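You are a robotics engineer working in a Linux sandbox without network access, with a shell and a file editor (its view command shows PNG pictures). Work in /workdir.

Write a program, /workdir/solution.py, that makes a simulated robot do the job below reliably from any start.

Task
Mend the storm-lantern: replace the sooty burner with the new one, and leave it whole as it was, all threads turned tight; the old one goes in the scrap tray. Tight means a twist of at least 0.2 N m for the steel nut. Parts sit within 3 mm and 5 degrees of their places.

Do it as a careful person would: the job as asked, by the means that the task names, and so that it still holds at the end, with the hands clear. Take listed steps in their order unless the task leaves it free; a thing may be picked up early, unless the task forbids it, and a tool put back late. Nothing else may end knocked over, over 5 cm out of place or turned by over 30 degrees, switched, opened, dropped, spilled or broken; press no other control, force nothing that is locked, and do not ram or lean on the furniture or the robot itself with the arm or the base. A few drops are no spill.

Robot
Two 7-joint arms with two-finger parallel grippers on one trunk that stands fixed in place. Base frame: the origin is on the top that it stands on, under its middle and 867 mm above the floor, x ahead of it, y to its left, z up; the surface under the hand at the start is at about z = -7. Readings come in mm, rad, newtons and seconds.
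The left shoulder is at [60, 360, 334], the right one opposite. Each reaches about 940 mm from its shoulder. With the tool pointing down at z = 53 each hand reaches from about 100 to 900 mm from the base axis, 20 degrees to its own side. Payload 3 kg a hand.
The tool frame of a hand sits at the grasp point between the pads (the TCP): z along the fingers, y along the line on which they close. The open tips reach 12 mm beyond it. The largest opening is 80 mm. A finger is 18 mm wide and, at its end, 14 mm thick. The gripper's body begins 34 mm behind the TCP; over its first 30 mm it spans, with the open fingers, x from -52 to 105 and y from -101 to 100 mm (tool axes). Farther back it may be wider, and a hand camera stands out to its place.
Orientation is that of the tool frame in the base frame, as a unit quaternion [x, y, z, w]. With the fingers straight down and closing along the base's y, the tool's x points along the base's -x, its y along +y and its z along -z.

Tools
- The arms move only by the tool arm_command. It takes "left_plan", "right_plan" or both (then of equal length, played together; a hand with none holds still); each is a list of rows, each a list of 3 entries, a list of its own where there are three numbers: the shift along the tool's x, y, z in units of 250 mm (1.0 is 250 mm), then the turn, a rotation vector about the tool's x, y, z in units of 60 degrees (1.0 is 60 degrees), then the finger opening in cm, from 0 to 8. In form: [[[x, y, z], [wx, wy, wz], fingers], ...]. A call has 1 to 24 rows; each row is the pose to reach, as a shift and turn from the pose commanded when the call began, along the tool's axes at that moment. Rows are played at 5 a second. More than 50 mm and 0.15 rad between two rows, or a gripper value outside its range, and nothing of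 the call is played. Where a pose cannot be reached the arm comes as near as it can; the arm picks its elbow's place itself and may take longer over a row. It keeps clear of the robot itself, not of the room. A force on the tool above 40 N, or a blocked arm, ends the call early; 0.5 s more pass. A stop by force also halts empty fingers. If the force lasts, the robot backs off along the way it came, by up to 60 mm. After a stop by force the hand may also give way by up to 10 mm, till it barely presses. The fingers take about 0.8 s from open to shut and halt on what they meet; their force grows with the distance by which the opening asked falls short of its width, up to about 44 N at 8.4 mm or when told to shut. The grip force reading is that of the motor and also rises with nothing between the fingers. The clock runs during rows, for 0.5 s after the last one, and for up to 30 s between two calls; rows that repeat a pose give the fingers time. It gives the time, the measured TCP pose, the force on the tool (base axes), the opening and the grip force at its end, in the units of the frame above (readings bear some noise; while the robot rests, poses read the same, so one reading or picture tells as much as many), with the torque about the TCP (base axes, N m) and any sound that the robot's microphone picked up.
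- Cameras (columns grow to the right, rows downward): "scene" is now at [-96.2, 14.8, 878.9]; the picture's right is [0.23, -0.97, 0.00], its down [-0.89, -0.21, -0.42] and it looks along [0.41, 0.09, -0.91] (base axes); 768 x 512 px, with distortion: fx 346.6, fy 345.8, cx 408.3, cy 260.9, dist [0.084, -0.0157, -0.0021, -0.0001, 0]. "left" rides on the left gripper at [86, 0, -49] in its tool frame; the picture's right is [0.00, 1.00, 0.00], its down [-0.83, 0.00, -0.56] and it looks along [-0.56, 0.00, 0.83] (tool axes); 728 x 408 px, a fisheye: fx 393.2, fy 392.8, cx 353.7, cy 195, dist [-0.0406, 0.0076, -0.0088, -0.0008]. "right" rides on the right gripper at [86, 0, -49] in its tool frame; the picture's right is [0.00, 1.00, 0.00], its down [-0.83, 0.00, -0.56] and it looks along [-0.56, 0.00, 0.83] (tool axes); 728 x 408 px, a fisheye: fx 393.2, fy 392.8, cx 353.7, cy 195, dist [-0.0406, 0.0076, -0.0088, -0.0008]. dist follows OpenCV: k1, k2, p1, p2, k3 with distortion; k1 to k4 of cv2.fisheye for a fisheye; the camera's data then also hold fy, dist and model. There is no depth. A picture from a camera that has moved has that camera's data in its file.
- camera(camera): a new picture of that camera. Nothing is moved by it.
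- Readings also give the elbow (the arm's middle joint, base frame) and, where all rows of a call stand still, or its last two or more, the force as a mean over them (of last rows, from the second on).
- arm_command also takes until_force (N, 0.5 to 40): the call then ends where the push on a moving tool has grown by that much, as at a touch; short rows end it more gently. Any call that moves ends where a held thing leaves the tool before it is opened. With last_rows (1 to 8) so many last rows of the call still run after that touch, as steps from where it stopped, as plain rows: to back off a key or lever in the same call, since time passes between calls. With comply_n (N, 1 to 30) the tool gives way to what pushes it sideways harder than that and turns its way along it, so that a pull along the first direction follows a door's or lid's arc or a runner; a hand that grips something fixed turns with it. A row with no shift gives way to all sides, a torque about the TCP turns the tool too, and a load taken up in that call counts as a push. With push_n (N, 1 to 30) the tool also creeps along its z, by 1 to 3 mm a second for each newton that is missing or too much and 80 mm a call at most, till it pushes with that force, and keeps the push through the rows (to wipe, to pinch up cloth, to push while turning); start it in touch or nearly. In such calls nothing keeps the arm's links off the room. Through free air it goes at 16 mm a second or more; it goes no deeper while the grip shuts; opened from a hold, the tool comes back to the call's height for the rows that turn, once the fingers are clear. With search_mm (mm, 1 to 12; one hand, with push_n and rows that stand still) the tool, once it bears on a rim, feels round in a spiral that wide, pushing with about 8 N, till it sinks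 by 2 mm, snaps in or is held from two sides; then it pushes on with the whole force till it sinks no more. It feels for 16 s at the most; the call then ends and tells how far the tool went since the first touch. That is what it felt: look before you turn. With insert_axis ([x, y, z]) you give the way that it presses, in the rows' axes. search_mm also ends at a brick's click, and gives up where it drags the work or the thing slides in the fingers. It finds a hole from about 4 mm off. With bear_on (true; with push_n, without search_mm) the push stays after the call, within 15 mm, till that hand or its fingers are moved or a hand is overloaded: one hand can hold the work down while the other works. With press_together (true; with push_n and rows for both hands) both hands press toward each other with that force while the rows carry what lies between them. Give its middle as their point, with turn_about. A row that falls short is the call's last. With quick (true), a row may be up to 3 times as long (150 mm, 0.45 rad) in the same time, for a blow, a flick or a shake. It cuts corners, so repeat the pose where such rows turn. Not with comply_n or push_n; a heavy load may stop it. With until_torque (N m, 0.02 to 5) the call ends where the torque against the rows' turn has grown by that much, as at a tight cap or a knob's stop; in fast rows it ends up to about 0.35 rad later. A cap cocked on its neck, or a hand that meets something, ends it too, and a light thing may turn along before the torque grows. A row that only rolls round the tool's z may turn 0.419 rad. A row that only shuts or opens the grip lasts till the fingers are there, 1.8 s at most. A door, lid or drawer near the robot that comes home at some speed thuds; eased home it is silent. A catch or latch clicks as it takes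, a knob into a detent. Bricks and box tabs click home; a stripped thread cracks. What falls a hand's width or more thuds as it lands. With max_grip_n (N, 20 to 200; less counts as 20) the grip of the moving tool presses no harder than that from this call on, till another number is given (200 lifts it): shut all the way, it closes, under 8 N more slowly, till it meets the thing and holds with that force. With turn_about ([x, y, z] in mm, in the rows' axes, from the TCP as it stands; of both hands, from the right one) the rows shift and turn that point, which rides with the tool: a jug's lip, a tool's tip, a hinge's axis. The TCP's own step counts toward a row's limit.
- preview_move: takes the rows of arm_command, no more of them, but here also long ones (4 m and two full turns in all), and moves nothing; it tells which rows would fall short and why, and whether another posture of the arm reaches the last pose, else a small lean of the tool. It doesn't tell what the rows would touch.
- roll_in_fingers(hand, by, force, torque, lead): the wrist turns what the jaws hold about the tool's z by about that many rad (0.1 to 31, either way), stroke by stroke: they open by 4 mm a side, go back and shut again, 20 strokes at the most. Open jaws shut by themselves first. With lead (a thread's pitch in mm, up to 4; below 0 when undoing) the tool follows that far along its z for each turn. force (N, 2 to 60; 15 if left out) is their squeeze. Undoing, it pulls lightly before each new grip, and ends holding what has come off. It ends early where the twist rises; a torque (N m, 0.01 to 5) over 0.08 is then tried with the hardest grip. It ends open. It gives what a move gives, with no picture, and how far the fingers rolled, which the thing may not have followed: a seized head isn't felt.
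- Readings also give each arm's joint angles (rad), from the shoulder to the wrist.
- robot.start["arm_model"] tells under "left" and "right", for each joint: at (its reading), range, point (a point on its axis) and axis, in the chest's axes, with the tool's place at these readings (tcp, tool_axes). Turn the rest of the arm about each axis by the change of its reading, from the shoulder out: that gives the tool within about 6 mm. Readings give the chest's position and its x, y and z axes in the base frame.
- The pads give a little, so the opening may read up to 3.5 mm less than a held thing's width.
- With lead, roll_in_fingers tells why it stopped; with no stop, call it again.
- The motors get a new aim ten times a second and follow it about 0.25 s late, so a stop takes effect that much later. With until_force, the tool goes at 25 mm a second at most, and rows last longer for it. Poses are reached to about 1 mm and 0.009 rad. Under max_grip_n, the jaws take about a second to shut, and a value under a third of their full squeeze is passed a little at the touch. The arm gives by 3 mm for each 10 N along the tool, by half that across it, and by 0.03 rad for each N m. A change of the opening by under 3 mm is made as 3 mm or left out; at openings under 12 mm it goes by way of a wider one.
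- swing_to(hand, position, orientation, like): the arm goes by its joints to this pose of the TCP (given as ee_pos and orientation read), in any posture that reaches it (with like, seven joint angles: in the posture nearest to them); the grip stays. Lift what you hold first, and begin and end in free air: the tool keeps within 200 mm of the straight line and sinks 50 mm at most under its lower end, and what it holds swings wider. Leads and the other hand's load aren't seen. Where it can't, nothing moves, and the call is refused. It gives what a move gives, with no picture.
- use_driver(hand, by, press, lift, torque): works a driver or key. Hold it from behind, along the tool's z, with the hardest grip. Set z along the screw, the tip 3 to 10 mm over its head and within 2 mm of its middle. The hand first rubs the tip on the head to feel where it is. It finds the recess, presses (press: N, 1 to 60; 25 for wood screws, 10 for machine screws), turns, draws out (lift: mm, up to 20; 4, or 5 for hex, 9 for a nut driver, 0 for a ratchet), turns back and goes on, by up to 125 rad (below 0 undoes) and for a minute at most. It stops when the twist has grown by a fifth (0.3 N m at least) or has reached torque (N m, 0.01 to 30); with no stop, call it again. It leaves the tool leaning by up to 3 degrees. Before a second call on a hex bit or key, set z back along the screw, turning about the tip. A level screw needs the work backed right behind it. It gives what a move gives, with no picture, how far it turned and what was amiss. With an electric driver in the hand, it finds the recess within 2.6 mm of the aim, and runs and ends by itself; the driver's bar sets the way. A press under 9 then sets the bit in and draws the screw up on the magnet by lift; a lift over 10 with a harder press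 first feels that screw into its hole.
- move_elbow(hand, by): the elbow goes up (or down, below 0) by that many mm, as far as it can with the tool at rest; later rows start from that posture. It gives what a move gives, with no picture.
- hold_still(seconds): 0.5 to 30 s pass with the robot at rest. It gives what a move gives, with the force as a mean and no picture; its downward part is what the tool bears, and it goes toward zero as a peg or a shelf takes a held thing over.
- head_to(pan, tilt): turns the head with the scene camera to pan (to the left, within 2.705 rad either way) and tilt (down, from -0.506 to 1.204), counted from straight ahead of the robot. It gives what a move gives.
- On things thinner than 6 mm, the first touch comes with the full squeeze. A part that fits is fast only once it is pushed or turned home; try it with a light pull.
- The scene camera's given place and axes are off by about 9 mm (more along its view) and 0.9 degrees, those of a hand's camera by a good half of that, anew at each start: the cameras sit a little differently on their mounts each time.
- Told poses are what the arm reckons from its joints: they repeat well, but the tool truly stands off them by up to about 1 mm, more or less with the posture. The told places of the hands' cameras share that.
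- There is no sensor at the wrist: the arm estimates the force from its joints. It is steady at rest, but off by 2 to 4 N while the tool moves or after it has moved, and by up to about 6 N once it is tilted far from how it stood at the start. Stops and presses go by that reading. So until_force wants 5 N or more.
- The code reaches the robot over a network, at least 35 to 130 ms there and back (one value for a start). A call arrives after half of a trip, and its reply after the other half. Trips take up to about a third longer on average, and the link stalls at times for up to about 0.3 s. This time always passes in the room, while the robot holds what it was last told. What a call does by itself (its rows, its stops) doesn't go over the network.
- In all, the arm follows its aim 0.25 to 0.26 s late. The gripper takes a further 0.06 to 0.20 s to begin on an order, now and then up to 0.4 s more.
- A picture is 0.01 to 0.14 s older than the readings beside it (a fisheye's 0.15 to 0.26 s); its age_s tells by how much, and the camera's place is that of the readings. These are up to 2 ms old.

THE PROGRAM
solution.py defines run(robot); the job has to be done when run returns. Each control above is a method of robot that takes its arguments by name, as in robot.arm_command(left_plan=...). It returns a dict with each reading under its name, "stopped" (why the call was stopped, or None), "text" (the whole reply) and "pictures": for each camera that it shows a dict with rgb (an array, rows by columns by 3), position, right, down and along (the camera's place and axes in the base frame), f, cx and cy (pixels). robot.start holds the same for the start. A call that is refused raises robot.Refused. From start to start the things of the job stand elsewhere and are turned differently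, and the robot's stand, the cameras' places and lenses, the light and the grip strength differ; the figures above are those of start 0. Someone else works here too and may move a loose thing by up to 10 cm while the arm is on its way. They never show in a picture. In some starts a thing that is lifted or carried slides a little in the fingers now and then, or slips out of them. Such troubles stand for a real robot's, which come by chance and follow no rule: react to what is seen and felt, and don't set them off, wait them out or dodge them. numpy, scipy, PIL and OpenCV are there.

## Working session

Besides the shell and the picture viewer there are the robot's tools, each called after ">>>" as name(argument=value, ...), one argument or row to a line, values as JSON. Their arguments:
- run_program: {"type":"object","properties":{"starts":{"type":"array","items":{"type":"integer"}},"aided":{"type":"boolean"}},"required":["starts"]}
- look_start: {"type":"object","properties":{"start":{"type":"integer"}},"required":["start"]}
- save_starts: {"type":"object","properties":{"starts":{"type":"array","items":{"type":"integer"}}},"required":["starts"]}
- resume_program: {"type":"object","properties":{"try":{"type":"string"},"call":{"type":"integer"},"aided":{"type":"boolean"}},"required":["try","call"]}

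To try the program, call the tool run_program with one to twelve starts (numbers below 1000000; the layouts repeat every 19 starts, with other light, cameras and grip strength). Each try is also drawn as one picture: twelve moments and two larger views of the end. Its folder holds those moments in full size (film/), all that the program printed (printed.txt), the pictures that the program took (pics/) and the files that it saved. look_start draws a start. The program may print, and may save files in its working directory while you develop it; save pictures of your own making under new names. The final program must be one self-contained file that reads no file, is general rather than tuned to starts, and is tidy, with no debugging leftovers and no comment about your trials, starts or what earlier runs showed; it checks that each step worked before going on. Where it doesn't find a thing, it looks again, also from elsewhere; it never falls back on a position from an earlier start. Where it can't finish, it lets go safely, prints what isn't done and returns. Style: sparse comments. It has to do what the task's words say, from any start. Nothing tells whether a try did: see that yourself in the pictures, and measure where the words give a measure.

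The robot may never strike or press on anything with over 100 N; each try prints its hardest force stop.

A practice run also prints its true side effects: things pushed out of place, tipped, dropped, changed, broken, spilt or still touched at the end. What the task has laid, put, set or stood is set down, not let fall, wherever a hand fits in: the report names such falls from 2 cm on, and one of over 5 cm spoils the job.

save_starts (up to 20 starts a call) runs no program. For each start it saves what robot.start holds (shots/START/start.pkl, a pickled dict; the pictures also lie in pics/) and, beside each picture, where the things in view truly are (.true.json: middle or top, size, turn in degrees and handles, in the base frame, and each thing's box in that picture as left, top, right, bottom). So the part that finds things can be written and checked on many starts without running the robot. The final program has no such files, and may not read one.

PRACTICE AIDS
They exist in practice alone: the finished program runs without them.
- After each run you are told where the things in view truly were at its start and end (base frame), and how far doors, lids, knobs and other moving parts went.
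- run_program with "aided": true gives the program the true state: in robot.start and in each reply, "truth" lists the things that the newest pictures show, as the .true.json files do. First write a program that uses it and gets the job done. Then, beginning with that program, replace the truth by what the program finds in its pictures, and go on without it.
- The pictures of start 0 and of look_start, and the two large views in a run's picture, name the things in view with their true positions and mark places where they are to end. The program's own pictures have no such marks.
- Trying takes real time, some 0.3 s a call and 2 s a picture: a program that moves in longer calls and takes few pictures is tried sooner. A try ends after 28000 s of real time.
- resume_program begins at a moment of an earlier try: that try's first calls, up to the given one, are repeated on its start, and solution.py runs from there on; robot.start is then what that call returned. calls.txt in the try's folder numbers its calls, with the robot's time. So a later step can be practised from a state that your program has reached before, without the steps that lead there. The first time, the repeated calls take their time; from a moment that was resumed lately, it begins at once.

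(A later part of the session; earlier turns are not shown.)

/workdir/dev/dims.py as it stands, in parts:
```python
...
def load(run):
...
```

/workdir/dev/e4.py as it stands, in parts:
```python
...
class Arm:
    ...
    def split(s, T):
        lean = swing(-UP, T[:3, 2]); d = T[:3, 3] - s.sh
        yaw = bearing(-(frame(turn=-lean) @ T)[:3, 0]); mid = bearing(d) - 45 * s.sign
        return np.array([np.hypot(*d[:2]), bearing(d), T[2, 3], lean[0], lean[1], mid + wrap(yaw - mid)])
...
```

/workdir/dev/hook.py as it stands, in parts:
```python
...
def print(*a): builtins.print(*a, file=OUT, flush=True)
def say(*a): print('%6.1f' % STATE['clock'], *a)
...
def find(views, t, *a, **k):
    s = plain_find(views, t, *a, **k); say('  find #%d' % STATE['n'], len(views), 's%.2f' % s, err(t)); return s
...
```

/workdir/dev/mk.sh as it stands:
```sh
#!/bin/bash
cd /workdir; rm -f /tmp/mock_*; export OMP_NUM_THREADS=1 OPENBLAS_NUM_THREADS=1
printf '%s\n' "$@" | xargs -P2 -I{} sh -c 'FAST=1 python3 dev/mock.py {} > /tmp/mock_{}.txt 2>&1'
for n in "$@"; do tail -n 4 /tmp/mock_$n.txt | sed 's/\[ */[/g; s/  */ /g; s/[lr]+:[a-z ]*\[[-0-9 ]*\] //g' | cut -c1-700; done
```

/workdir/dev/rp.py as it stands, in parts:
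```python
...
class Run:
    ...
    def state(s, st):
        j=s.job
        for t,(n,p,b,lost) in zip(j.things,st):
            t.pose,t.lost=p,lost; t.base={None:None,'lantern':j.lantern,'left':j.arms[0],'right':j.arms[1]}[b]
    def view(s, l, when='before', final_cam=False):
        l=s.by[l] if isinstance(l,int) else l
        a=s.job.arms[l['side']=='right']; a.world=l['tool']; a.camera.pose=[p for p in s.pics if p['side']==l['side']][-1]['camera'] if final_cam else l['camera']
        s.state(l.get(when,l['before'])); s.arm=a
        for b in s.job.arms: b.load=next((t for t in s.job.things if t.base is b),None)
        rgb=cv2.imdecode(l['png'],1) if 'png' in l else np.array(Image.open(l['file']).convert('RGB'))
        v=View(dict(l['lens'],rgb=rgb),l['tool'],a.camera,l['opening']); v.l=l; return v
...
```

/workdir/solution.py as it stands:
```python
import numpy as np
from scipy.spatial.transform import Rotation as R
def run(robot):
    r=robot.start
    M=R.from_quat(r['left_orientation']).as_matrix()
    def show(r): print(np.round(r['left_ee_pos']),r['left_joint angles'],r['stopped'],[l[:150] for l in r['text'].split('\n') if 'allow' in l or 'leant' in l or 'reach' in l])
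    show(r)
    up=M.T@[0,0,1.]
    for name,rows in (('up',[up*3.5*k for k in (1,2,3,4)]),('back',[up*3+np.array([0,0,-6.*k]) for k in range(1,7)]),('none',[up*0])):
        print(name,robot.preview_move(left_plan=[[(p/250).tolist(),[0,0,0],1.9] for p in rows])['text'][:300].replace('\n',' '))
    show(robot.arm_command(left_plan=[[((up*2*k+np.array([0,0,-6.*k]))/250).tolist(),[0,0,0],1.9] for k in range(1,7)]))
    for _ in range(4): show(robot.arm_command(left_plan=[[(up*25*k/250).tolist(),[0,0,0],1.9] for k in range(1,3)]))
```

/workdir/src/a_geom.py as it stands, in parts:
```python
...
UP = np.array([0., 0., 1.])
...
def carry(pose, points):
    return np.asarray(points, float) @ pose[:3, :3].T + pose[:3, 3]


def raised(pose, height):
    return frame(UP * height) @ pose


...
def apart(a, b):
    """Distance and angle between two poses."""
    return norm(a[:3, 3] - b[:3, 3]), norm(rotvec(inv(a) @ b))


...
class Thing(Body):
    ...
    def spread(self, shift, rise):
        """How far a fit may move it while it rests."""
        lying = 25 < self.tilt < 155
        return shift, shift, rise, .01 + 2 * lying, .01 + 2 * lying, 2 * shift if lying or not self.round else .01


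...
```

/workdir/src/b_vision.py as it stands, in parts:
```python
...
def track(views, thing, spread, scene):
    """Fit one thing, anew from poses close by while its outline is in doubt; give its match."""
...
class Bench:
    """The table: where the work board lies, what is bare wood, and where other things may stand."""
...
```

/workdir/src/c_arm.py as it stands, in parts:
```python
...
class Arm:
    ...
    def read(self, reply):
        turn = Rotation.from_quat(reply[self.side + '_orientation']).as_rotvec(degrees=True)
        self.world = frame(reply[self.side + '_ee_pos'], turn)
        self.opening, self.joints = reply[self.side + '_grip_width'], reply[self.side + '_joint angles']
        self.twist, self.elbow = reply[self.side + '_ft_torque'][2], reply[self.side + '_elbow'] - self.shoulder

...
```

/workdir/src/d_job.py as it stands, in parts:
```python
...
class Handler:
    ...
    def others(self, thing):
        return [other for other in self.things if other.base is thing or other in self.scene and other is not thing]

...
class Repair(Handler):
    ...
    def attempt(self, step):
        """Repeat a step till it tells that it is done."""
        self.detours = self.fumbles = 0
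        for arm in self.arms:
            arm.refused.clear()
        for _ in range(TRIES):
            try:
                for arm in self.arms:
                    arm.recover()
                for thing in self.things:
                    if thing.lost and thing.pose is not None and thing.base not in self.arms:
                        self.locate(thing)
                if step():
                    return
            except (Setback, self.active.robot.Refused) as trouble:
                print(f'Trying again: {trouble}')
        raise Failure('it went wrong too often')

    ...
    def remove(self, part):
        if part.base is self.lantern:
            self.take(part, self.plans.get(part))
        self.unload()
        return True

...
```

```bash
cd /workdir && for d in runs/0[12]*_start*; do [ -f $d/log.txt ] && grep -B2 'left the fingers' $d/log.txt | grep -E 'grip #|#[0-9]+ (left|right)|left the fingers' | sed 's/  */ /g; s/off \[.*elb [0-9]*//; s/err.*//; s/ f \[.*//; s/Trying again: //' | tr '\n' ' ' | sed "s|^|${d#runs/} |; s|fingers |fingers\n   |g" ; done | grep -v '^ *$' | cut -c1-200 | tail -40
```

```text
016_start23  278.9 #168 right [212. 243.4 238.3] the nut left the fingers
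   016_start26  534.0 grip #336 l [ 224.5 -185.4 76. ]  sooty burner [ 224 -185 68]   537.1 #338 left [ 224.8 -184.6 193.9] the sooty burner left the fingers
   019_start42 1036.5 grip #603 l [ 285.7 -173.9 24.2]  nut [ 285 -175 15]  1038.4 #604 left [ 285.3 -174.2 41.8] the nut left the fingers
   020_start51  650.2 grip #360 l [223.9 -5.7 148.6]  chimney [224 -6 103]   657.2 #363 left [224.2 -4.7 310.3] the chimney left the fingers
   1085.3 grip #607 r [299.3 340.4 4.4]  nut [299 340 -2]  1088.6 #609 right [298.9 340.5 134.6] the nut left the fingers
   020_start52  611.7 grip #339 l [243.5 -86.9 77.8]  sooty burner [242 -86 70]   614.9 #342 left [243.1 -86.3 176.7] the sooty burner left the fingers
   020_start53  223.6 #107 left [178.5 -19.8 44.4] the new burner left the fingers
    574.6 #306 right [359.7 -40.5 30.4] the nut left the fingers
   020_start66  605.2 grip #345 l [ 219.6 -134.3 74. ]  sooty burner [ 219 -134 64]   609.1 #348 left [ 219.4 -134.1 241.7] the sooty burner left the fingers
```

```bash
cd /workdir && cat > dev/t24.py <<'EOF'
exec(open('dev/rp.py').read())
import re
for d in sorted(glob.glob('runs/020_start*')):
    r=Run(d[5:]); txt=open(d+'/log.txt').read(); j=r.job; t=j.tray; out=[]
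    V=[r.view(l,final_cam=True) for l in r.pics[:4]]; r.state(next(l for l in r.pics if 'after' in l)['after']); true=t.pose; t.pose=None
    s=find(V,t,j.others(t),Bench()); out.append('far s%.2f e%.1f'%(s,apart(true,t.pose)[0]))
    for n,old in re.findall(r'(?:watch|located) #(\d+) [lr ]*scrap tray[^\n|]* s(\d\.\d\d)',txt):
        v=r.view(int(n),'after'); tr=[x for x in v.l['truth'] if x['name']=='scrap tray'][0]
        s=track([v],t,t.spread(3,2),j.scene); out.append('%s>%.2f %s'%(old,s,carry(t.world,UP*11)-tr['centre']))
    for n,old in re.findall(r'watch #(\d+) [lr] sooty[^\n|]* s(\d\.\d\d)\n',txt)[-1:]:
        v=r.view(int(n),'after'); out.append('soot %s>%.2f'%(old,track([v],j.sooty,j.sooty.spread(3,2),j.scene)))
    print(d[-2:],*out)
EOF
python3 dev/t24.py 2>&1 | cut -c1-200; dev/mk.sh 15 16 12 8
```

```text
50 far s0.77 e1.2 0.66>0.63 [-0.4 -0.5  0.6]
51 far s0.78 e1.2 0.64>0.60 [ 0.7 -1.3  1. ] 0.76>0.75 [ 0.6 -0.7  0.4] soot 0.53>0.59
52 far s0.77 e2.1 0.72>0.70 [ 0.8 -0.6 -0.3]
53 far s0.79 e2.9 0.68>0.62 [-1.3 -1.8  1. ] 0.68>0.65 [-1.6 -1.4  0.7] soot 0.07>0.09
54 far s0.66 e1.3 0.73>0.67 [ 0.6 -1.3  1.2] 0.69>0.63 [ 1.  -0.1  0.4] soot 0.60>0.71
55 far s0.80 e3.7 0.72>0.67 [ 0.2 -1.5 -0.5] 0.67>0.62 [ 0.2 -0.8  0.5] soot 0.38>0.67
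56 far s0.77 e2.0 0.71>0.65 [-0.4 -0.1  0.8] 0.66>0.61 [-0.5  0.1  0.8] soot 0.64>0.67
60 far s0.75 e1.4 0.82>0.79 [0.4 0.4 3.2] 0.73>0.69 [0.1 0.3 1.7] soot 0.76>0.79
61 far s0.75 e0.7 0.71>0.66 [ 0.1 -0.   1.6] 0.68>0.63 [-0.4 -1.   0.9] soot 0.59>0.70
65 far s0.78 e2.8 0.82>0.78 [-0.1  0.   3.2] 0.68>0.67 [ 0.6 -1.2  1.6] soot 0.55>0.58
66 far s0.74 e0.6 0.81>0.78 [1.  0.6 1.3]
68 far s0.78 e2.3 0.82>0.78 [0.4 0.2 4.1] 0.73>0.74 [-0.5 -2.2 -0.3] soot 0.45>0.58
15 cpu 67 robot 552 calls 275 pics 90 p-21 t121 l-:new [281 -19] p49 t51 p-11 t51 r-:new [380 -120] p40 r-:nut[360 -0] r-:nut[280 -20] r-:hood[200 -20] r-:chim[360 80] r-:soot[279 -159] p51 t51 r-:new [230 151] r-:chim[230 151] r-:hood[230 151] r-:nut[216 98] r+:nut[216 98]x2 r-:nut[244 204] r+:nut[244 204]x3 r+:nut[216 98]
16 cpu 59 robot 562 calls 274 pics 87 l-:new [380 80] r-:nut[240 200] p30 l-:nut[220 100] p30 p-10 r-:hood[420 240] p-10 r-:chim[260 260] r-:soot[302 125] r-:new [293 372] r-:chim[293 372] p-10 r-:hood[293 372] p-10 r-:nut[287 317] r+:nut[287 317]x2 p10 r-:nut[299 427] p10 p30x3 r+:nut[287 317]
12 cpu 64 robot 538 calls 269 pics 87 p30 r-:new [240 200] p30 r-:nut[220 140] r-:nut[300 120] l-:hood[360 -340] l-:chim[180 20] l-:soot[289 -254] r-:new [237 -95] l-:chim[237 -95] l-:hood[237 -95] p10 r-:nut[268 -141] p10 r+:nut[268 -141]x2 r-:nut[206 -49] r+:nut[206 -49]x3 r+:nut[268 -141]
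8 cpu 68 robot 595 calls 284 pics 90 p50 l-:new [240 -80] p50 p40 l-:new [280 220] p40 l-:nut[420 -140] l-:nut[380 340] r-:hood[380 260] r-:chim[400 60] l-:soot[331 -131] r-:new [276 38] r-:chim[276 38] r-:hood[276 38] l-:nut[275 -17] l+:nut[275 -17]x2 p-10 r-:nut[277 93] p-10 r+:nut[277 93]x3 r+:nut[275 -17]
```

```bash
cd /workdir && cat build.sh && cat > dev/fault.py <<'EOF'

# ======== fault injection (dev only)
FAULT = dict(plan=None, holds={}, at=None)
old_hold, old_plan = Arm.hold, Arm.plan
def hold(arm, part):
    old_hold(arm, part)
    if FAULT['plan'] is None:
        rng = FAULT['rng'] = np.random.default_rng(int(abs(arm.robot.start['pictures']['left']['f']) * 1000))
        FAULT['plan'] = PLAN(rng); say('FAULTS', FAULT['plan'])
    key = part.name.split()[0] + ('-' if norm((part.world - part.goal)[:2, 3]) < 8 else '+')
    FAULT['at'] = None
    if key in FAULT['plan']:
        FAULT['plan'].remove(key); FAULT['at'] = arm.aim[2, 3] + FAULT['rng'].uniform(25, {'nut-': 65, 'hood-': 75}.get(key, 160))
def plan(arm, poses):
    out = old_plan(arm, poses)
    if FAULT['at'] and arm.load and len(poses) > 1 and apart(poses[0], arm.aim)[0] < 50 and poses[-1][2, 3] > FAULT['at']:
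        k = next(k for k, p in enumerate(poses) if p[2, 3] > FAULT['at'])
        p = raised(poses[k], FAULT['at'] - poses[k][2, 3])
        say('DROP', arm.load.name, p[:3, 3]); FAULT['at'] = None
        out = old_plan(arm, poses[:k] + [p] * 5 + poses[k:] + poses[-1:] * 4)
        for row in out[arm.side + '_plan'][k:k + 5]: row[2] = min(arm.load.width + 12, 80) / 10
    return out
Arm.hold, Arm.plan = hold, plan
EOF
cat > dev/plan1.py <<'EOF'
def PLAN(rng): return ['sooty-', 'new+'] + list(rng.choice(['nut-', 'nut-', 'chimney-', 'chimney+', 'nut+', 'hood+'], 1))
EOF
cat dev/hook.py dev/fault.py dev/plan1.py > /tmp/h.py && ./build.sh /tmp/h.py && python3 -c "import ast;ast.parse(open('solution.py').read())"
```

```text
#!/bin/sh
cd /workdir; cat src/a_geom.py src/b_vision.py src/c_arm.py src/d_job.py "$@" > solution.py; python -m py_compile solution.py
```

>>> run_program(
  starts=[50,53,54,65,57,58,59,62,63,64],
  aided=true,
)

```text
start 50: the program ran to its end; ended at 33 s after 24 calls; force stops 0; side effects: none; picture: runs/022_start50/film.png
truly, at the start (base frame, mm): red lantern tank middle [237.0, -95.0, 98.0], turned -56.0 degrees; new burner middle [188.0, 38.0, 29.0], turned 54.0 degrees; glass chimney middle [237.0, -95.0, 110.0], turned -56.0 degrees; red lantern hood middle [237.0, -95.0, 178.0], turned -56.0 degrees; steel nut middle [206.0, -49.0, 178.0], turned -56.0 degrees; steel nut middle [267.0, -141.0, 178.0], turned -56.0 degrees; sooty burner middle [237.0, -95.0, 67.0], turned -56.0 degrees; scrap top [289.0, -254.0, 10.0], turned 78.0 degrees; nut cracker lever middle [680.0, -25.0, 203.0], turned to -75.0 degrees (shut -75.0, open 4.0); mug middle [529.0, -517.0, 43.0], turned -60.0 degrees; filter tap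 middle [677.0, -585.0, 184.0], turned to 0.0 degrees (shut 0.0, open 90.0); soda bottle middle [606.0, -252.0, 97.0], turned -80.0 degrees; pressing cup middle [646.0, 243.0, 198.0], slid to 82.0 (shut 0.0, open 82.0); wiping cloth middle [395.0, -579.0, -1.0], its own corners [[303.0, -511.0, 3.0], [326.0, -666.0, -1.0], [482.0, -645.0, 2.0], [458.0, -489.0, -1.0]], 100% lying open; pecan middle [598.0, -127.0, 7.0], turned 0.0 degrees; soda maker head middle [790.0, -340.0, 323.0], turned to 80.0 degrees (shut 0.0, open 80.0)
truly, at the end (base frame, mm): red lantern tank middle [237.0, -95.0, 98.0], turned -56.0 degrees; new burner middle [188.0, 38.0, 29.0], turned 54.0 degrees; glass chimney middle [237.0, -95.0, 110.0], turned -56.0 degrees; red lantern hood middle [237.0, -95.0, 178.0], turned -56.0 degrees; steel nut middle [206.0, -49.0, 178.0], turned -56.0 degrees; steel nut middle [267.0, -141.0, 178.0], turned -56.0 degrees; sooty burner middle [237.0, -95.0, 67.0], turned -56.0 degrees; scrap top [289.0, -254.0, 10.0], turned 78.0 degrees; scrap tray middle [289.0, -254.0, 17.0], turned 78.0 degrees; lantern work board middle [259.0, -150.0, 1.0], turned -74.0 degrees; nut cracker lever middle [680.0, -25.0, 203.0], turned to -75.0 degrees (shut -75.0, open 4.0); soda bottle middle [606.0, -252.0, 97.0], turned -80.0 degrees; burner stand middle [237.0, 52.0, 13.0], turned -74.0 degrees
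truly, parts that move: nut cracker lever turns from -75 (shut) to 4 (open) degrees: -75 at the start, -75 to -75 on the way, -75 at the end; filter tap turns from 0 (shut) to 90 (open) degrees: 0 at the start, 0 to 0 on the way, 0 at the end; pressing cup slides from 0 (shut) to 82 (open) mm: 82 at the start, 82 to 82 on the way, 82 at the end; soda maker head turns from 0 (shut) to 80 (open) degrees: 80 at the start, 80 to 80 on the way, 80 at the end; wind-up lamp switch turns from -11 (shut) to 11 (open) degrees: -11 at the start, -11 to -11 on the way, -11 at the end

start 53: the program ran to its end; ended at 33 s after 21 calls; force stops 0; side effects: none; picture: runs/022_start53/film.png
truly, at the start (base frame, mm): red lantern tank middle [230.0, 151.0, 94.0], turned -105.0 degrees; new burner middle [366.0, 363.0, 8.0], turned 18.0 degrees; glass chimney middle [230.0, 151.0, 105.0], turned -105.0 degrees; red lantern hood middle [230.0, 151.0, 174.0], turned -105.0 degrees; steel nut middle [244.0, 205.0, 174.0], turned -105.0 degrees; steel nut middle [216.0, 98.0, 174.0], turned -105.0 degrees; sooty burner middle [230.0, 151.0, 63.0], turned -105.0 degrees; scrap top [270.0, -164.0, 5.0], turned -89.0 degrees; nut cracker lever middle [680.0, 139.0, 198.0], turned to -75.0 degrees (shut -75.0, open 4.0); soda maker head middle [716.0, -193.0, 318.0], turned to 80.0 degrees (shut 0.0, open 80.0); pressing cup middle [709.0, 408.0, 193.0], slid to 82.0 (shut 0.0, open 82.0); soda bottle middle [557.0, -65.0, 92.0], turned -93.0 degrees; orange half middle [459.0, 480.0, 23.0], turned -93.0 degrees; orange half middle [522.0, 439.0, 23.0], turned -93.0 degrees; gas button middle [771.0, -195.0, 326.0], slid to -0.0 (shut 0.0, open 5.0); orange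 half middle [525.0, 514.0, 23.0], turned -93.0 degrees
truly, at the end (base frame, mm): red lantern tank middle [230.0, 151.0, 94.0], turned -105.0 degrees; new burner middle [366.0, 363.0, 8.0], turned 18.0 degrees; glass chimney middle [230.0, 151.0, 105.0], turned -105.0 degrees; red lantern hood middle [230.0, 151.0, 174.0], turned -105.0 degrees; steel nut middle [244.0, 205.0, 174.0], turned -105.0 degrees; steel nut middle [216.0, 98.0, 174.0], turned -105.0 degrees; sooty burner middle [230.0, 151.0, 63.0], turned -105.0 degrees; scrap top [270.0, -164.0, 5.0], turned -89.0 degrees; soda maker head middle [716.0, -193.0, 318.0], turned to 80.0 degrees (shut 0.0, open 80.0); filter tap middle [551.0, -405.0, 179.0], turned to 0.0 degrees (shut 0.0, open 90.0); mug middle [422.0, -306.0, 38.0], turned -73.0 degrees; soda bottle middle [557.0, -65.0, 92.0], turned -93.0 degrees; scrap tray middle [270.0, -164.0, 12.0], turned -89.0 degrees; filter top middle [691.0, -412.0, 342.0], turned -93.0 degrees; coffee caddy middle [395.0, 663.0, 34.0], turned -93.0 degrees; wiping cloth middle [277.0, -335.0, -5.0], its own corners [[203.0, -248.0, -2.0], [191.0, -405.0, -5.0], [347.0, -419.0, -3.0], [360.0, -263.0, -5.0]], 100% lying open
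truly, parts that move: nut cracker lever turns from -75 (shut) to 4 (open) degrees: -75 at the start, -75 to -75 on the way, -75 at the end; soda maker head turns from 0 (shut) to 80 (open) degrees: 80 at the start, 80 to 80 on the way, 80 at the end; pressing cup slides from 0 (shut) to 82 (open) mm: 82 at the start, 82 to 82 on the way, 82 at the end; gas button slides from 0 (shut) to 5 (open) mm: -0 at the start, -0 to -0 on the way, -0 at the end; wind-up lamp switch turns from -11 (shut) to 11 (open) degrees: -11 at the start, -11 to -11 on the way, -11 at the end; filter tap turns from 0 (shut) to 90 (open) degrees: 0 at the start, 0 to 0 on the way, 0 at the end

start 54: the program ran to its end; ended at 34 s after 24 calls; force stops 0; side effects: none; picture: runs/022_start54/film.png
truly, at the start (base frame, mm): red lantern tank middle [293.0, 372.0, 92.0], turned -96.0 degrees; new burner middle [438.0, 532.0, 14.0], turned -75.0 degrees; glass chimney middle [293.0, 372.0, 104.0], turned -96.0 degrees; red lantern hood middle [293.0, 372.0, 172.0], turned -96.0 degrees; steel nut middle [299.0, 427.0, 172.0], turned -96.0 degrees; steel nut middle [287.0, 317.0, 172.0], turned -96.0 degrees; sooty burner middle [293.0, 372.0, 61.0], turned -96.0 degrees; scrap top [302.0, 125.0, 4.0], turned -96.0 degrees; soda maker head middle [699.0, -4.0, 317.0], turned to 80.0 degrees (shut 0.0, open 80.0); gas button middle [753.0, -12.0, 325.0], slid to -0.0 (shut 0.0, open 5.0); filter top middle [651.0, -220.0, 341.0], turned -99.0 degrees; filter tap middle [513.0, -199.0, 178.0], turned to 0.0 degrees (shut 0.0, open 90.0); soda bottle middle [553.0, 139.0, 91.0], turned -99.0 degrees; filter crock middle [629.0, -216.0, 211.0], turned -99.0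 degrees; nut cracker lever middle [697.0, 330.0, 197.0], turned to -75.0 degrees (shut -75.0, open 4.0); soda maker middle [691.0, -3.0, 156.0], turned -99.0 degrees
truly, at the end (base frame, mm): red lantern tank middle [293.0, 372.0, 92.0], turned -96.0 degrees; new burner middle [438.0, 532.0, 14.0], turned -75.0 degrees; glass chimney middle [293.0, 372.0, 104.0], turned -96.0 degrees; red lantern hood middle [293.0, 372.0, 172.0], turned -96.0 degrees; steel nut middle [299.0, 427.0, 172.0], turned -96.0 degrees; steel nut middle [287.0, 317.0, 172.0], turned -96.0 degrees; sooty burner middle [293.0, 372.0, 61.0], turned -96.0 degrees; scrap top [302.0, 125.0, 4.0], turned -96.0 degrees; filter tap middle [513.0, -199.0, 178.0], turned to 0.0 degrees (shut 0.0, open 90.0); filter top middle [651.0, -220.0, 341.0], turned -99.0 degrees; wind-up lamp switch middle [437.0, -369.0, 123.0], turned to -11.0 degrees (shut -11.0, open 11.0); water jug middle [313.0, -259.0, 66.0], turned 51.0 degrees; filter crock middle [629.0, -216.0, 211.0], turned -99.0 degrees; mug middle [394.0, -87.0, 37.0], turned -79.0 degrees; soda maker head middle [699.0, -4.0, 317.0], turned to 80.0 degrees (shut 0.0, open 80.0); wiping cloth middle [248.0, -101.0, -6.0], its own corners [[183.0, -7.0, -3.0], [154.0, -161.0, -6.0], [309.0, -192.0, -4.0], [337.0, -37.0, -6.0]], 100% lying open
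truly, parts that move: soda maker head turns from 0 (shut) to 80 (open) degrees: 80 at the start, 80 to 80 on the way, 80 at the end; gas button slides from 0 (shut) to 5 (open) mm: -0 at the start, -0 to -0 on the way, -0 at the end; filter tap turns from 0 (shut) to 90 (open) degrees: 0 at the start, 0 to 0 on the way, 0 at the end; nut cracker lever turns from -75 (shut) to 4 (open) degrees: -75 at the start, -75 to -75 on the way, -75 at the end; wind-up lamp switch turns from -11 (shut) to 11 (open) degrees: -11 at the start, -11 to -11 on the way, -11 at the end; lamp crank turns from 0 (shut) to 360 (open) degrees: -0 at the start, -0 to -0 on the way, -0 at the end; kitchen scale tare button slides from 0 (shut) to 2 (open) mm: -0 at the start, -0 to -0 on the way, -0 at the end

start 65: the program ran to its end; ended at 31 s after 21 calls; force stops 0; side effects: none; picture: runs/022_start65/film.png
truly, at the start (base frame, mm): red lantern tank middle [276.0, 38.0, 93.0], turned -91.0 degrees; new burner middle [171.0, 290.0, 23.0], turned 152.0 degrees; glass chimney middle [276.0, 38.0, 104.0], turned -91.0 degrees; red lantern hood middle [276.0, 38.0, 173.0], turned -91.0 degrees; steel nut middle [276.0, 93.0, 173.0], turned -91.0 degrees; steel nut middle [275.0, -17.0, 173.0], turned -91.0 degrees; sooty burner middle [276.0, 38.0, 62.0], turned -91.0 degrees; scrap top [331.0, -131.0, 4.0], turned -83.0 degrees; nut cracker lever middle [645.0, 214.0, 197.0], turned to -75.0 degrees (shut -75.0, open 4.0); soda maker head middle [735.0, -108.0, 317.0], turned to 80.0 degrees (shut 0.0, open 80.0); filter top middle [747.0, -328.0, 341.0], turned -83.0 degrees; filter tap middle [608.0, -345.0, 178.0], turned to 0.0 degrees (shut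 0.0, open 90.0); gas button middle [790.0, -101.0, 325.0], slid to -0.0 (shut 0.0, open 5.0); pressing cup middle [628.0, 484.0, 193.0], slid to 82.0 (shut 0.0, open 82.0); filter crock middle [724.0, -331.0, 211.0], turned -83.0 degrees; mug middle [464.0, -268.0, 37.0], turned -63.0 degrees
truly, at the end (base frame, mm): red lantern tank middle [276.0, 38.0, 93.0], turned -91.0 degrees; new burner middle [171.0, 290.0, 23.0], turned 152.0 degrees; glass chimney middle [276.0, 38.0, 104.0], turned -91.0 degrees; red lantern hood middle [276.0, 38.0, 173.0], turned -91.0 degrees; steel nut middle [276.0, 93.0, 173.0], turned -91.0 degrees; steel nut middle [275.0, -17.0, 173.0], turned -91.0 degrees; sooty burner middle [276.0, 38.0, 62.0], turned -91.0 degrees; scrap top [331.0, -131.0, 4.0], turned -83.0 degrees; scrap tray middle [331.0, -131.0, 11.0], turned -83.0 degrees; filter tap middle [608.0, -345.0, 178.0], turned to 0.0 degrees (shut 0.0, open 90.0); mug middle [464.0, -268.0, 37.0], turned -63.0 degrees; soda maker head middle [735.0, -108.0, 317.0], turned to 80.0 degrees (shut 0.0, open 80.0); soda bottle middle [557.0, -8.0, 91.0], turned -83.0 degrees; coffee bean jar middle [395.0, 788.0, 41.0], turned -83.0 degrees; wiping cloth middle [326.0, -321.0, -6.0], its own corners [[238.0, -247.0, -3.0], [252.0, -404.0, -6.0], [409.0, -392.0, -4.0], [395.0, -236.0, -6.0]], 100% lying open; coffee caddy middle [277.0, 683.0, 33.0], turned -83.0 degrees
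truly, parts that move: nut cracker lever turns from -75 (shut) to 4 (open) degrees: -75 at the start, -75 to -75 on the way, -75 at the end; soda maker head turns from 0 (shut) to 80 (open) degrees: 80 at the start, 80 to 80 on the way, 80 at the end; filter tap turns from 0 (shut) to 90 (open) degrees: 0 at the start, 0 to 0 on the way, 0 at the end; gas button slides from 0 (shut) to 5 (open) mm: -0 at the start, -0 to -0 on the way, -0 at the end; pressing cup slides from 0 (shut) to 82 (open) mm: 82 at the start, 82 to 82 on the way, 82 at the end; wind-up lamp switch turns from -11 (shut) to 11 (open) degrees: -11 at the start, -11 to -11 on the way, -11 at the end

start 57: the program ran to its end; ended at 32 s after 21 calls; force stops 0; side effects: none; picture: runs/022_start57/film.png
truly, at the start (base frame, mm): red lantern tank middle [242.0, 142.0, 99.0], turned -102.0 degrees; new burner middle [333.0, 411.0, 30.0], turned -168.0 degrees; glass chimney middle [242.0, 142.0, 111.0], turned -102.0 degrees; red lantern hood middle [242.0, 142.0, 179.0], turned -102.0 degrees; steel nut middle [253.0, 196.0, 179.0], turned -102.0 degrees; steel nut middle [230.0, 88.0, 179.0], turned -102.0 degrees; sooty burner middle [242.0, 142.0, 68.0], turned -102.0 degrees; scrap top [226.0, -105.0, 11.0], turned -102.0 degrees; nut cracker lever middle [696.0, 171.0, 204.0], turned to -75.0 degrees (shut -75.0, open 4.0); soda bottle middle [560.0, -25.0, 98.0], turned -96.0 degrees; soda maker head middle [711.0, -162.0, 324.0], turned to 80.0 degrees (shut 0.0, open 80.0); gas button middle [765.0, -168.0, 332.0], slid to -0.0 (shut 0.0, open 5.0); pressing cup middle [742.0, 438.0, 199.0], slid to 82.0 (shut 0.0, open 82.0); pecan middle [582.0,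 43.0, 8.0], turned -16.0 degrees; orange half middle [496.0, 526.0, 29.0], turned -96.0 degrees; pecan middle [589.0, 98.0, 8.0], turned -16.0 degrees
truly, at the end (base frame, mm): red lantern tank middle [242.0, 142.0, 99.0], turned -102.0 degrees; new burner middle [333.0, 411.0, 30.0], turned -168.0 degrees; glass chimney middle [242.0, 142.0, 111.0], turned -102.0 degrees; red lantern hood middle [242.0, 142.0, 179.0], turned -102.0 degrees; steel nut middle [253.0, 196.0, 179.0], turned -102.0 degrees; steel nut middle [230.0, 88.0, 179.0], turned -102.0 degrees; sooty burner middle [242.0, 142.0, 68.0], turned -102.0 degrees; scrap top [226.0, -105.0, 11.0], turned -102.0 degrees; filter tap middle [532.0, -364.0, 185.0], turned to 0.0 degrees (shut 0.0, open 90.0); mug middle [410.0, -256.0, 44.0], turned -76.0 degrees; soda maker head middle [711.0, -162.0, 324.0], turned to 80.0 degrees (shut 0.0, open 80.0); soda bottle middle [560.0, -25.0, 98.0], turned -96.0 degrees; filter top middle [672.0, -379.0, 348.0], turned -96.0 degrees; scrap tray middle [226.0, -105.0, 18.0], turned -102.0 degrees; wiping cloth middle [264.0, -276.0, 1.0], its own corners [[195.0, -185.0, 4.0], [173.0, -340.0, 1.0], [328.0, -365.0, 3.0], [350.0, -209.0, 1.0]], 100% lying open; coffee caddy middle [445.0, 712.0, 40.0], turned -96.0 degrees
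truly, parts that move: nut cracker lever turns from -75 (shut) to 4 (open) degrees: -75 at the start, -75 to -75 on the way, -75 at the end; soda maker head turns from 0 (shut) to 80 (open) degrees: 80 at the start, 80 to 80 on the way, 80 at the end; gas button slides from 0 (shut) to 5 (open) mm: -0 at the start, -0 to -0 on the way, -0 at the end; pressing cup slides from 0 (shut) to 82 (open) mm: 82 at the start, 82 to 82 on the way, 82 at the end; wind-up lamp switch turns from -11 (shut) to 11 (open) degrees: -11 at the start, -11 to -11 on the way, -11 at the end; filter tap turns from 0 (shut) to 90 (open) degrees: 0 at the start, 0 to 0 on the way, 0 at the end; lamp crank turns from 0 (shut) to 360 (open) degrees: -0 at the start, -0 to -0 on the way, -0 at the end

start 58: the program ran to its end; ended at 29 s after 21 calls; force stops 0; side effects: none; picture: runs/022_start58/film.png
truly, at the start (base frame, mm): red lantern tank middle [248.0, -30.0, 98.0], turned -102.0 degrees; new burner middle [302.0, 185.0, 28.0], turned -39.0 degrees; glass chimney middle [248.0, -30.0, 109.0], turned -102.0 degrees; red lantern hood middle [248.0, -30.0, 178.0], turned -102.0 degrees; steel nut middle [259.0, 24.0, 178.0], turned -102.0 degrees; steel nut middle [237.0, -84.0, 178.0], turned -102.0 degrees; sooty burner middle [248.0, -30.0, 67.0], turned -102.0 degrees; scrap top [240.0, -207.0, 9.0], turned -110.0 degrees; nut cracker lever middle [660.0, 17.0, 202.0], turned to -75.0 degrees (shut -75.0, open 4.0); pressing cup middle [647.0, 287.0, 198.0], slid to 82.0 (shut 0.0, open 82.0); soda maker head middle [746.0, -306.0, 322.0], turned to 80.0 degrees (shut 0.0, open 80.0); filter tap middle [615.0, -541.0, 183.0], turned to 0.0 degrees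 (shut 0.0, open 90.0); filter top middle [754.0, -526.0, 346.0], turned -84.0 degrees; tumbler middle [601.0, 151.0, 39.0], turned -84.0 degrees; gas button middle [801.0, -300.0, 330.0], slid to -0.0 (shut 0.0, open 5.0); mug middle [472.0, -463.0, 42.0], turned -64.0 degrees
truly, at the end (base frame, mm): red lantern tank middle [248.0, -30.0, 98.0], turned -102.0 degrees; new burner middle [302.0, 185.0, 28.0], turned -39.0 degrees; glass chimney middle [248.0, -30.0, 109.0], turned -102.0 degrees; red lantern hood middle [248.0, -30.0, 178.0], turned -102.0 degrees; steel nut middle [259.0, 24.0, 178.0], turned -102.0 degrees; steel nut middle [237.0, -84.0, 178.0], turned -102.0 degrees; sooty burner middle [248.0, -30.0, 67.0], turned -102.0 degrees; scrap top [240.0, -207.0, 9.0], turned -110.0 degrees; soda bottle middle [569.0, -204.0, 96.0], turned -84.0 degrees; scrap tray middle [240.0, -207.0, 16.0], turned -110.0 degrees; nut cracker lever middle [660.0, 17.0, 202.0], turned to -75.0 degrees (shut -75.0, open 4.0); lantern work board middle [247.0, -82.0, 0.0], turned -90.0 degrees; coffee bean jar middle [418.0, 594.0, 46.0], turned -84.0 degrees; pecan middle [577.0, -133.0, 6.0], turned -4.0 degrees
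truly, parts that move: nut cracker lever turns from -75 (shut) to 4 (open) degrees: -75 at the start, -75 to -75 on the way, -75 at the end; pressing cup slides from 0 (shut) to 82 (open) mm: 82 at the start, 82 to 82 on the way, 82 at the end; soda maker head turns from 0 (shut) to 80 (open) degrees: 80 at the start, 80 to 80 on the way, 80 at the end; filter tap turns from 0 (shut) to 90 (open) degrees: 0 at the start, 0 to 0 on the way, 0 at the end; gas button slides from 0 (shut) to 5 (open) mm: -0 at the start, -0 to -0 on the way, -0 at the end; wind-up lamp switch turns from -11 (shut) to 11 (open) degrees: -11 at the start, -11 to -11 on the way, -11 at the end

start 59: the program ran to its end; ended at 32 s after 24 calls; force stops 0; side effects: none; picture: runs/022_start59/film.png
truly, at the start (base frame, mm): red lantern tank middle [234.0, -165.0, 98.0], turned -130.0 degrees; new burner middle [218.0, 16.0, 28.0], turned 145.0 degrees; glass chimney middle [234.0, -165.0, 109.0], turned -130.0 degrees; red lantern hood middle [234.0, -165.0, 178.0], turned -130.0 degrees; steel nut middle [270.0, -123.0, 178.0], turned -130.0 degrees; steel nut middle [199.0, -208.0, 178.0], turned -130.0 degrees; sooty burner middle [234.0, -165.0, 67.0], turned -130.0 degrees; scrap top [276.0, -361.0, 9.0], turned -88.0 degrees; nut cracker lever middle [675.0, 0.0, 202.0], turned to -75.0 degrees (shut -75.0, open 4.0); filter tap middle [613.0, -557.0, 183.0], turned to 0.0 degrees (shut 0.0, open 90.0); filter top middle [753.0, -546.0, 346.0], turned -86.0 degrees; soda maker head middle [751.0, -326.0, 322.0], turned to 80.0 degrees (shut 0.0, open 80.0); pressing cup middle [671.0, 270.0, 198.0], slid to 82.0 (shut 0.0, open 82.0); water jug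 middle [432.0, -660.0, 71.0], turned 64.0 degrees; soda bottle middle [577.0, -218.0, 96.0], turned -86.0 degrees; filter crock middle [730.0, -548.0, 216.0], turned -86.0 degrees
truly, at the end (base frame, mm): red lantern tank middle [234.0, -165.0, 98.0], turned -130.0 degrees; new burner middle [218.0, 16.0, 28.0], turned 145.0 degrees; glass chimney middle [234.0, -165.0, 109.0], turned -130.0 degrees; red lantern hood middle [234.0, -165.0, 178.0], turned -130.0 degrees; steel nut middle [270.0, -123.0, 178.0], turned -130.0 degrees; steel nut middle [199.0, -208.0, 178.0], turned -130.0 degrees; sooty burner middle [234.0, -165.0, 67.0], turned -130.0 degrees; scrap top [276.0, -361.0, 9.0], turned -88.0 degrees; soda bottle middle [577.0, -218.0, 96.0], turned -86.0 degrees; lantern work board middle [234.0, -117.0, 1.0], turned -88.0 degrees; nut cracker lever middle [675.0, 0.0, 202.0], turned to -75.0 degrees (shut -75.0, open 4.0); scrap tray middle [276.0, -361.0, 16.0], turned -88.0 degrees
truly, parts that move: nut cracker lever turns from -75 (shut) to 4 (open) degrees: -75 at the start, -75 to -75 on the way, -75 at the end; filter tap turns from 0 (shut) to 90 (open) degrees: 0 at the start, 0 to 0 on the way, 0 at the end; soda maker head turns from 0 (shut) to 80 (open) degrees: 80 at the start, 80 to 80 on the way, 80 at the end; pressing cup slides from 0 (shut) to 82 (open) mm: 82 at the start, 82 to 82 on the way, 82 at the end; wind-up lamp switch turns from -11 (shut) to 11 (open) degrees: -11 at the start, -11 to -11 on the way, -11 at the end

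start 62: the program ran to its end; ended at 31 s after 21 calls; force stops 0; side effects: none; picture: runs/022_start62/film.png
truly, at the start (base frame, mm): red lantern tank middle [258.0, 32.0, 93.0], turned -114.0 degrees; new burner middle [182.0, 175.0, 23.0], turned 65.0 degrees; glass chimney middle [258.0, 32.0, 104.0], turned -114.0 degrees; red lantern hood middle [258.0, 32.0, 173.0], turned -114.0 degrees; steel nut middle [280.0, 82.0, 173.0], turned -114.0 degrees; steel nut middle [236.0, -19.0, 173.0], turned -114.0 degrees; sooty burner middle [258.0, 32.0, 62.0], turned -114.0 degrees; scrap top [296.0, -145.0, 4.0], turned -91.0 degrees; soda maker head middle [700.0, -178.0, 317.0], turned to 80.0 degrees (shut 0.0, open 80.0); gas button middle [755.0, -178.0, 325.0], slid to -0.0 (shut 0.0, open 5.0); nut cracker lever middle [654.0, 153.0, 197.0], turned to -75.0 degrees (shut -75.0, open 4.0); pressing cup middle [675.0, 423.0, 193.0], slid to 82.0 (shut 0.0, open 82.0); soda bottle middle [537.0, -55.0, 91.0], turned -91.0 degrees; filter top middle [681.0, -397.0, 341.0], turned -91.0 degrees; filter tap middle [541.0, -395.0, 178.0], turned to 0.0 degrees (shut 0.0, open 90.0); soda maker middle [692.0, -177.0, 156.0], turned -91.0 degrees
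truly, at the end (base frame, mm): red lantern tank middle [258.0, 32.0, 93.0], turned -114.0 degrees; new burner middle [182.0, 175.0, 23.0], turned 65.0 degrees; glass chimney middle [258.0, 32.0, 104.0], turned -114.0 degrees; red lantern hood middle [258.0, 32.0, 173.0], turned -114.0 degrees; steel nut middle [280.0, 82.0, 173.0], turned -114.0 degrees; steel nut middle [236.0, -19.0, 173.0], turned -114.0 degrees; sooty burner middle [258.0, 32.0, 62.0], turned -114.0 degrees; scrap top [296.0, -145.0, 4.0], turned -91.0 degrees; soda maker head middle [700.0, -178.0, 317.0], turned to 80.0 degrees (shut 0.0, open 80.0); filter tap middle [541.0, -395.0, 178.0], turned to 0.0 degrees (shut 0.0, open 90.0); soda bottle middle [537.0, -55.0, 91.0], turned -91.0 degrees; mug middle [409.0, -299.0, 37.0], turned -71.0 degrees; scrap tray middle [296.0, -145.0, 11.0], turned -91.0 degrees; filter top middle [681.0, -397.0, 341.0], turned -91.0 degrees; coffee bean jar middle [486.0, 756.0, 41.0], turned -91.0 degrees; coffee caddy middle [355.0, 669.0, 33.0], turned -91.0 degrees
truly, parts that move: soda maker head turns from 0 (shut) to 80 (open) degrees: 80 at the start, 80 to 80 on the way, 80 at the end; gas button slides from 0 (shut) to 5 (open) mm: -0 at the start, -0 to -0 on the way, -0 at the end; nut cracker lever turns from -75 (shut) to 4 (open) degrees: -75 at the start, -75 to -75 on the way, -75 at the end; pressing cup slides from 0 (shut) to 82 (open) mm: 82 at the start, 82 to 82 on the way, 82 at the end; filter tap turns from 0 (shut) to 90 (open) degrees: 0 at the start, 0 to 0 on the way, 0 at the end; wind-up lamp switch turns from -11 (shut) to 11 (open) degrees: -11 at the start, -11 to -11 on the way, -11 at the end; lamp crank turns from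 0 (shut) to 360 (open) degrees: -0 at the start, -0 to -0 on the way, -0 at the end

start 63: the program ran to its end; ended at 33 s after 24 calls; force stops 0; side effects: none; picture: runs/022_start63/film.png
truly, at the start (base frame, mm): red lantern tank middle [292.0, -80.0, 95.0], turned -91.0 degrees; new burner middle [214.0, 108.0, 26.0], turned 67.0 degrees; glass chimney middle [292.0, -80.0, 107.0], turned -91.0 degrees; red lantern hood middle [292.0, -80.0, 175.0], turned -91.0 degrees; steel nut middle [293.0, -25.0, 175.0], turned -91.0 degrees; steel nut middle [291.0, -135.0, 175.0], turned -91.0 degrees; sooty burner middle [292.0, -80.0, 64.0], turned -91.0 degrees; scrap top [363.0, -280.0, 7.0], turned -80.0 degrees; nut cracker lever middle [655.0, 83.0, 200.0], turned to -75.0 degrees (shut -75.0, open 4.0); filter tap middle [652.0, -476.0, 181.0], turned to 0.0 degrees (shut 0.0, open 90.0); soda maker head middle [765.0, -232.0, 320.0], turned to 80.0 degrees (shut 0.0, open 80.0); mug middle [504.0, -409.0, 40.0], turned -60.0 degrees; scrap tray middle [363.0, -280.0, 14.0], turned -80.0 degrees; soda bottle middle [581.0, -144.0, 94.0], turned -80.0 degrees; pressing cup middle [622.0, 352.0, 195.0], slid to 82.0 (shut 0.0, open 82.0); filter top middle [790.0, -451.0, 344.0], turned -80.0 degrees
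truly, at the end (base frame, mm): red lantern tank middle [292.0, -80.0, 95.0], turned -91.0 degrees; new burner middle [214.0, 108.0, 26.0], turned 67.0 degrees; glass chimney middle [292.0, -80.0, 107.0], turned -91.0 degrees; red lantern hood middle [292.0, -80.0, 175.0], turned -91.0 degrees; steel nut middle [293.0, -25.0, 175.0], turned -91.0 degrees; steel nut middle [291.0, -135.0, 175.0], turned -91.0 degrees; sooty burner middle [292.0, -80.0, 64.0], turned -91.0 degrees; scrap top [363.0, -280.0, 7.0], turned -80.0 degrees; soda bottle middle [581.0, -144.0, 94.0], turned -80.0 degrees; scrap tray middle [363.0, -280.0, 14.0], turned -80.0 degrees; lantern work board middle [284.0, -46.0, -2.0], turned -80.0 degrees; coffee bean jar middle [371.0, 641.0, 44.0], turned -80.0 degrees; nut cracker lever middle [655.0, 83.0, 200.0], turned to -75.0 degrees (shut -75.0, open 4.0)
truly, parts that move: nut cracker lever turns from -75 (shut) to 4 (open) degrees: -75 at the start, -75 to -75 on the way, -75 at the end; filter tap turns from 0 (shut) to 90 (open) degrees: 0 at the start, 0 to 0 on the way, 0 at the end; soda maker head turns from 0 (shut) to 80 (open) degrees: 80 at the start, 80 to 80 on the way, 80 at the end; pressing cup slides from 0 (shut) to 82 (open) mm: 82 at the start, 82 to 82 on the way, 82 at the end; gas button slides from 0 (shut) to 5 (open) mm: -0 at the start, -0 to -0 on the way, -0 at the end; wind-up lamp switch turns from -11 (shut) to 11 (open) degrees: -11 at the start, -11 to -11 on the way, -11 at the end

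start 64: the program ran to its end; ended at 32 s after 24 calls; force stops 0; side effects: none; picture: runs/022_start64/film.png
truly, at the start (base frame, mm): red lantern tank middle [225.0, -183.0, 95.0], turned -69.0 degrees; new burner middle [169.0, -20.0, 25.0], turned -67.0 degrees; glass chimney middle [225.0, -183.0, 106.0], turned -69.0 degrees; red lantern hood middle [225.0, -183.0, 175.0], turned -69.0 degrees; steel nut middle [205.0, -132.0, 175.0], turned -69.0 degrees; steel nut middle [245.0, -235.0, 175.0], turned -69.0 degrees; sooty burner middle [225.0, -183.0, 64.0], turned -69.0 degrees; scrap top [275.0, -343.0, 6.0], turned -83.0 degrees; nut cracker lever middle [639.0, 10.0, 200.0], turned to -75.0 degrees (shut -75.0, open 4.0); soda maker head middle [731.0, -311.0, 319.0], turned to 80.0 degrees (shut 0.0, open 80.0); mug middle [460.0, -473.0, 39.0], turned -63.0 degrees; scrap tray middle [275.0, -343.0, 13.0], turned -83.0 degrees; filter tap middle [604.0, -549.0, 181.0], turned to 0.0 degrees (shut 0.0, open 90.0); wiping cloth middle [322.0, -526.0, -4.0], its own corners [[235.0, -453.0, 0.0], [249.0, -609.0, -4.0], [406.0, -597.0, -1.0], [391.0, -441.0, -4.0]], 100% lying open; gas button middle [785.0, -305.0, 328.0], slid to -0.0 (shut 0.0, open 5.0); pressing cup middle [622.0, 280.0, 195.0], slid to 82.0 (shut 0.0, open 82.0)
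truly, at the end (base frame, mm): red lantern tank middle [225.0, -183.0, 95.0], turned -69.0 degrees; new burner middle [169.0, -20.0, 25.0], turned -67.0 degrees; glass chimney middle [225.0, -183.0, 106.0], turned -69.0 degrees; red lantern hood middle [225.0, -183.0, 175.0], turned -69.0 degrees; steel nut middle [205.0, -132.0, 175.0], turned -69.0 degrees; steel nut middle [245.0, -235.0, 175.0], turned -69.0 degrees; sooty burner middle [225.0, -183.0, 64.0], turned -69.0 degrees; scrap top [275.0, -343.0, 6.0], turned -83.0 degrees; soda bottle middle [552.0, -213.0, 93.0], turned -83.0 degrees; nut cracker lever middle [639.0, 10.0, 200.0], turned to -75.0 degrees (shut -75.0, open 4.0); lantern work board middle [210.0, -104.0, -2.0], turned -83.0 degrees; scrap tray middle [275.0, -343.0, 13.0], turned -83.0 degrees; pecan middle [559.0, -141.0, 4.0], turned -3.0 degrees; pecan middle [552.0, -87.0, 4.0], turned -3.0 degrees
truly, parts that move: nut cracker lever turns from -75 (shut) to 4 (open) degrees: -75 at the start, -75 to -75 on the way, -75 at the end; soda maker head turns from 0 (shut) to 80 (open) degrees: 80 at the start, 80 to 80 on the way, 80 at the end; filter tap turns from 0 (shut) to 90 (open) degrees: 0 at the start, 0 to 0 on the way, 0 at the end; gas button slides from 0 (shut) to 5 (open) mm: -0 at the start, -0 to -0 on the way, -0 at the end; pressing cup slides from 0 (shut) to 82 (open) mm: 82 at the start, 82 to 82 on the way, 82 at the end; wind-up lamp switch turns from -11 (shut) to 11 (open) degrees: -11 at the start, -11 to -11 on the way, -11 at the end
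```

```bash
cd /workdir && tail -14 runs/022_start50/log.txt | cut -c1-200; grep -n "def level" -A9 src/b_vision.py
```

```text
  File "solution.py", line 604, in <genexpr>
    for pose, deck in ((thing.world, solid) for thing in things if not thing.round for solid in thing.solids[:2]):
                        ^^^^^^^^^^^
  File "solution.py", line 169, in world
    return world_of(self.base) @ self.pose
           ~~~~~~~~^^^^^^^^^^^
  File "solution.py", line 184, in world_of
    return np.eye(4) if base is None else base.world
                                          ^^^^^^^^^^
  File "solution.py", line 169, in world
    return world_of(self.base) @ self.pose
           ~~~~~~~~~~~~~~~~~~~~^~~~~~~~~~~
ValueError: matmul: Input operand 1 does not have enough dimensions (has 0, gufunc core with signature (n?,k),(k,m?)->(n?,m?) requires 1)

347:    def level(self, xy, things=()):
348-        """The height of the wood, or of one of the things where a part can come to lie on it."""
349-        z = np.where(self.overhang(xy) < 0, self.top, self.table)
350-        for pose, deck in ((thing.world, solid) for thing in things if not thing.round for solid in thing.solids[:2]):
351-            off = (xy - carry(pose, deck.middle)[:2]) @ pose[:2, :2] / np.ptp(deck.points, axis=0)[:2]
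352-            z = np.where(norm(off, 4, axis=-1) < .5, np.maximum(z, carry(pose, deck.points)[:, 2].max()), z)
353-        return z
354-
355-    def room(self, things):
356-        """For each cell, the distance to anything but bare wood."""
```

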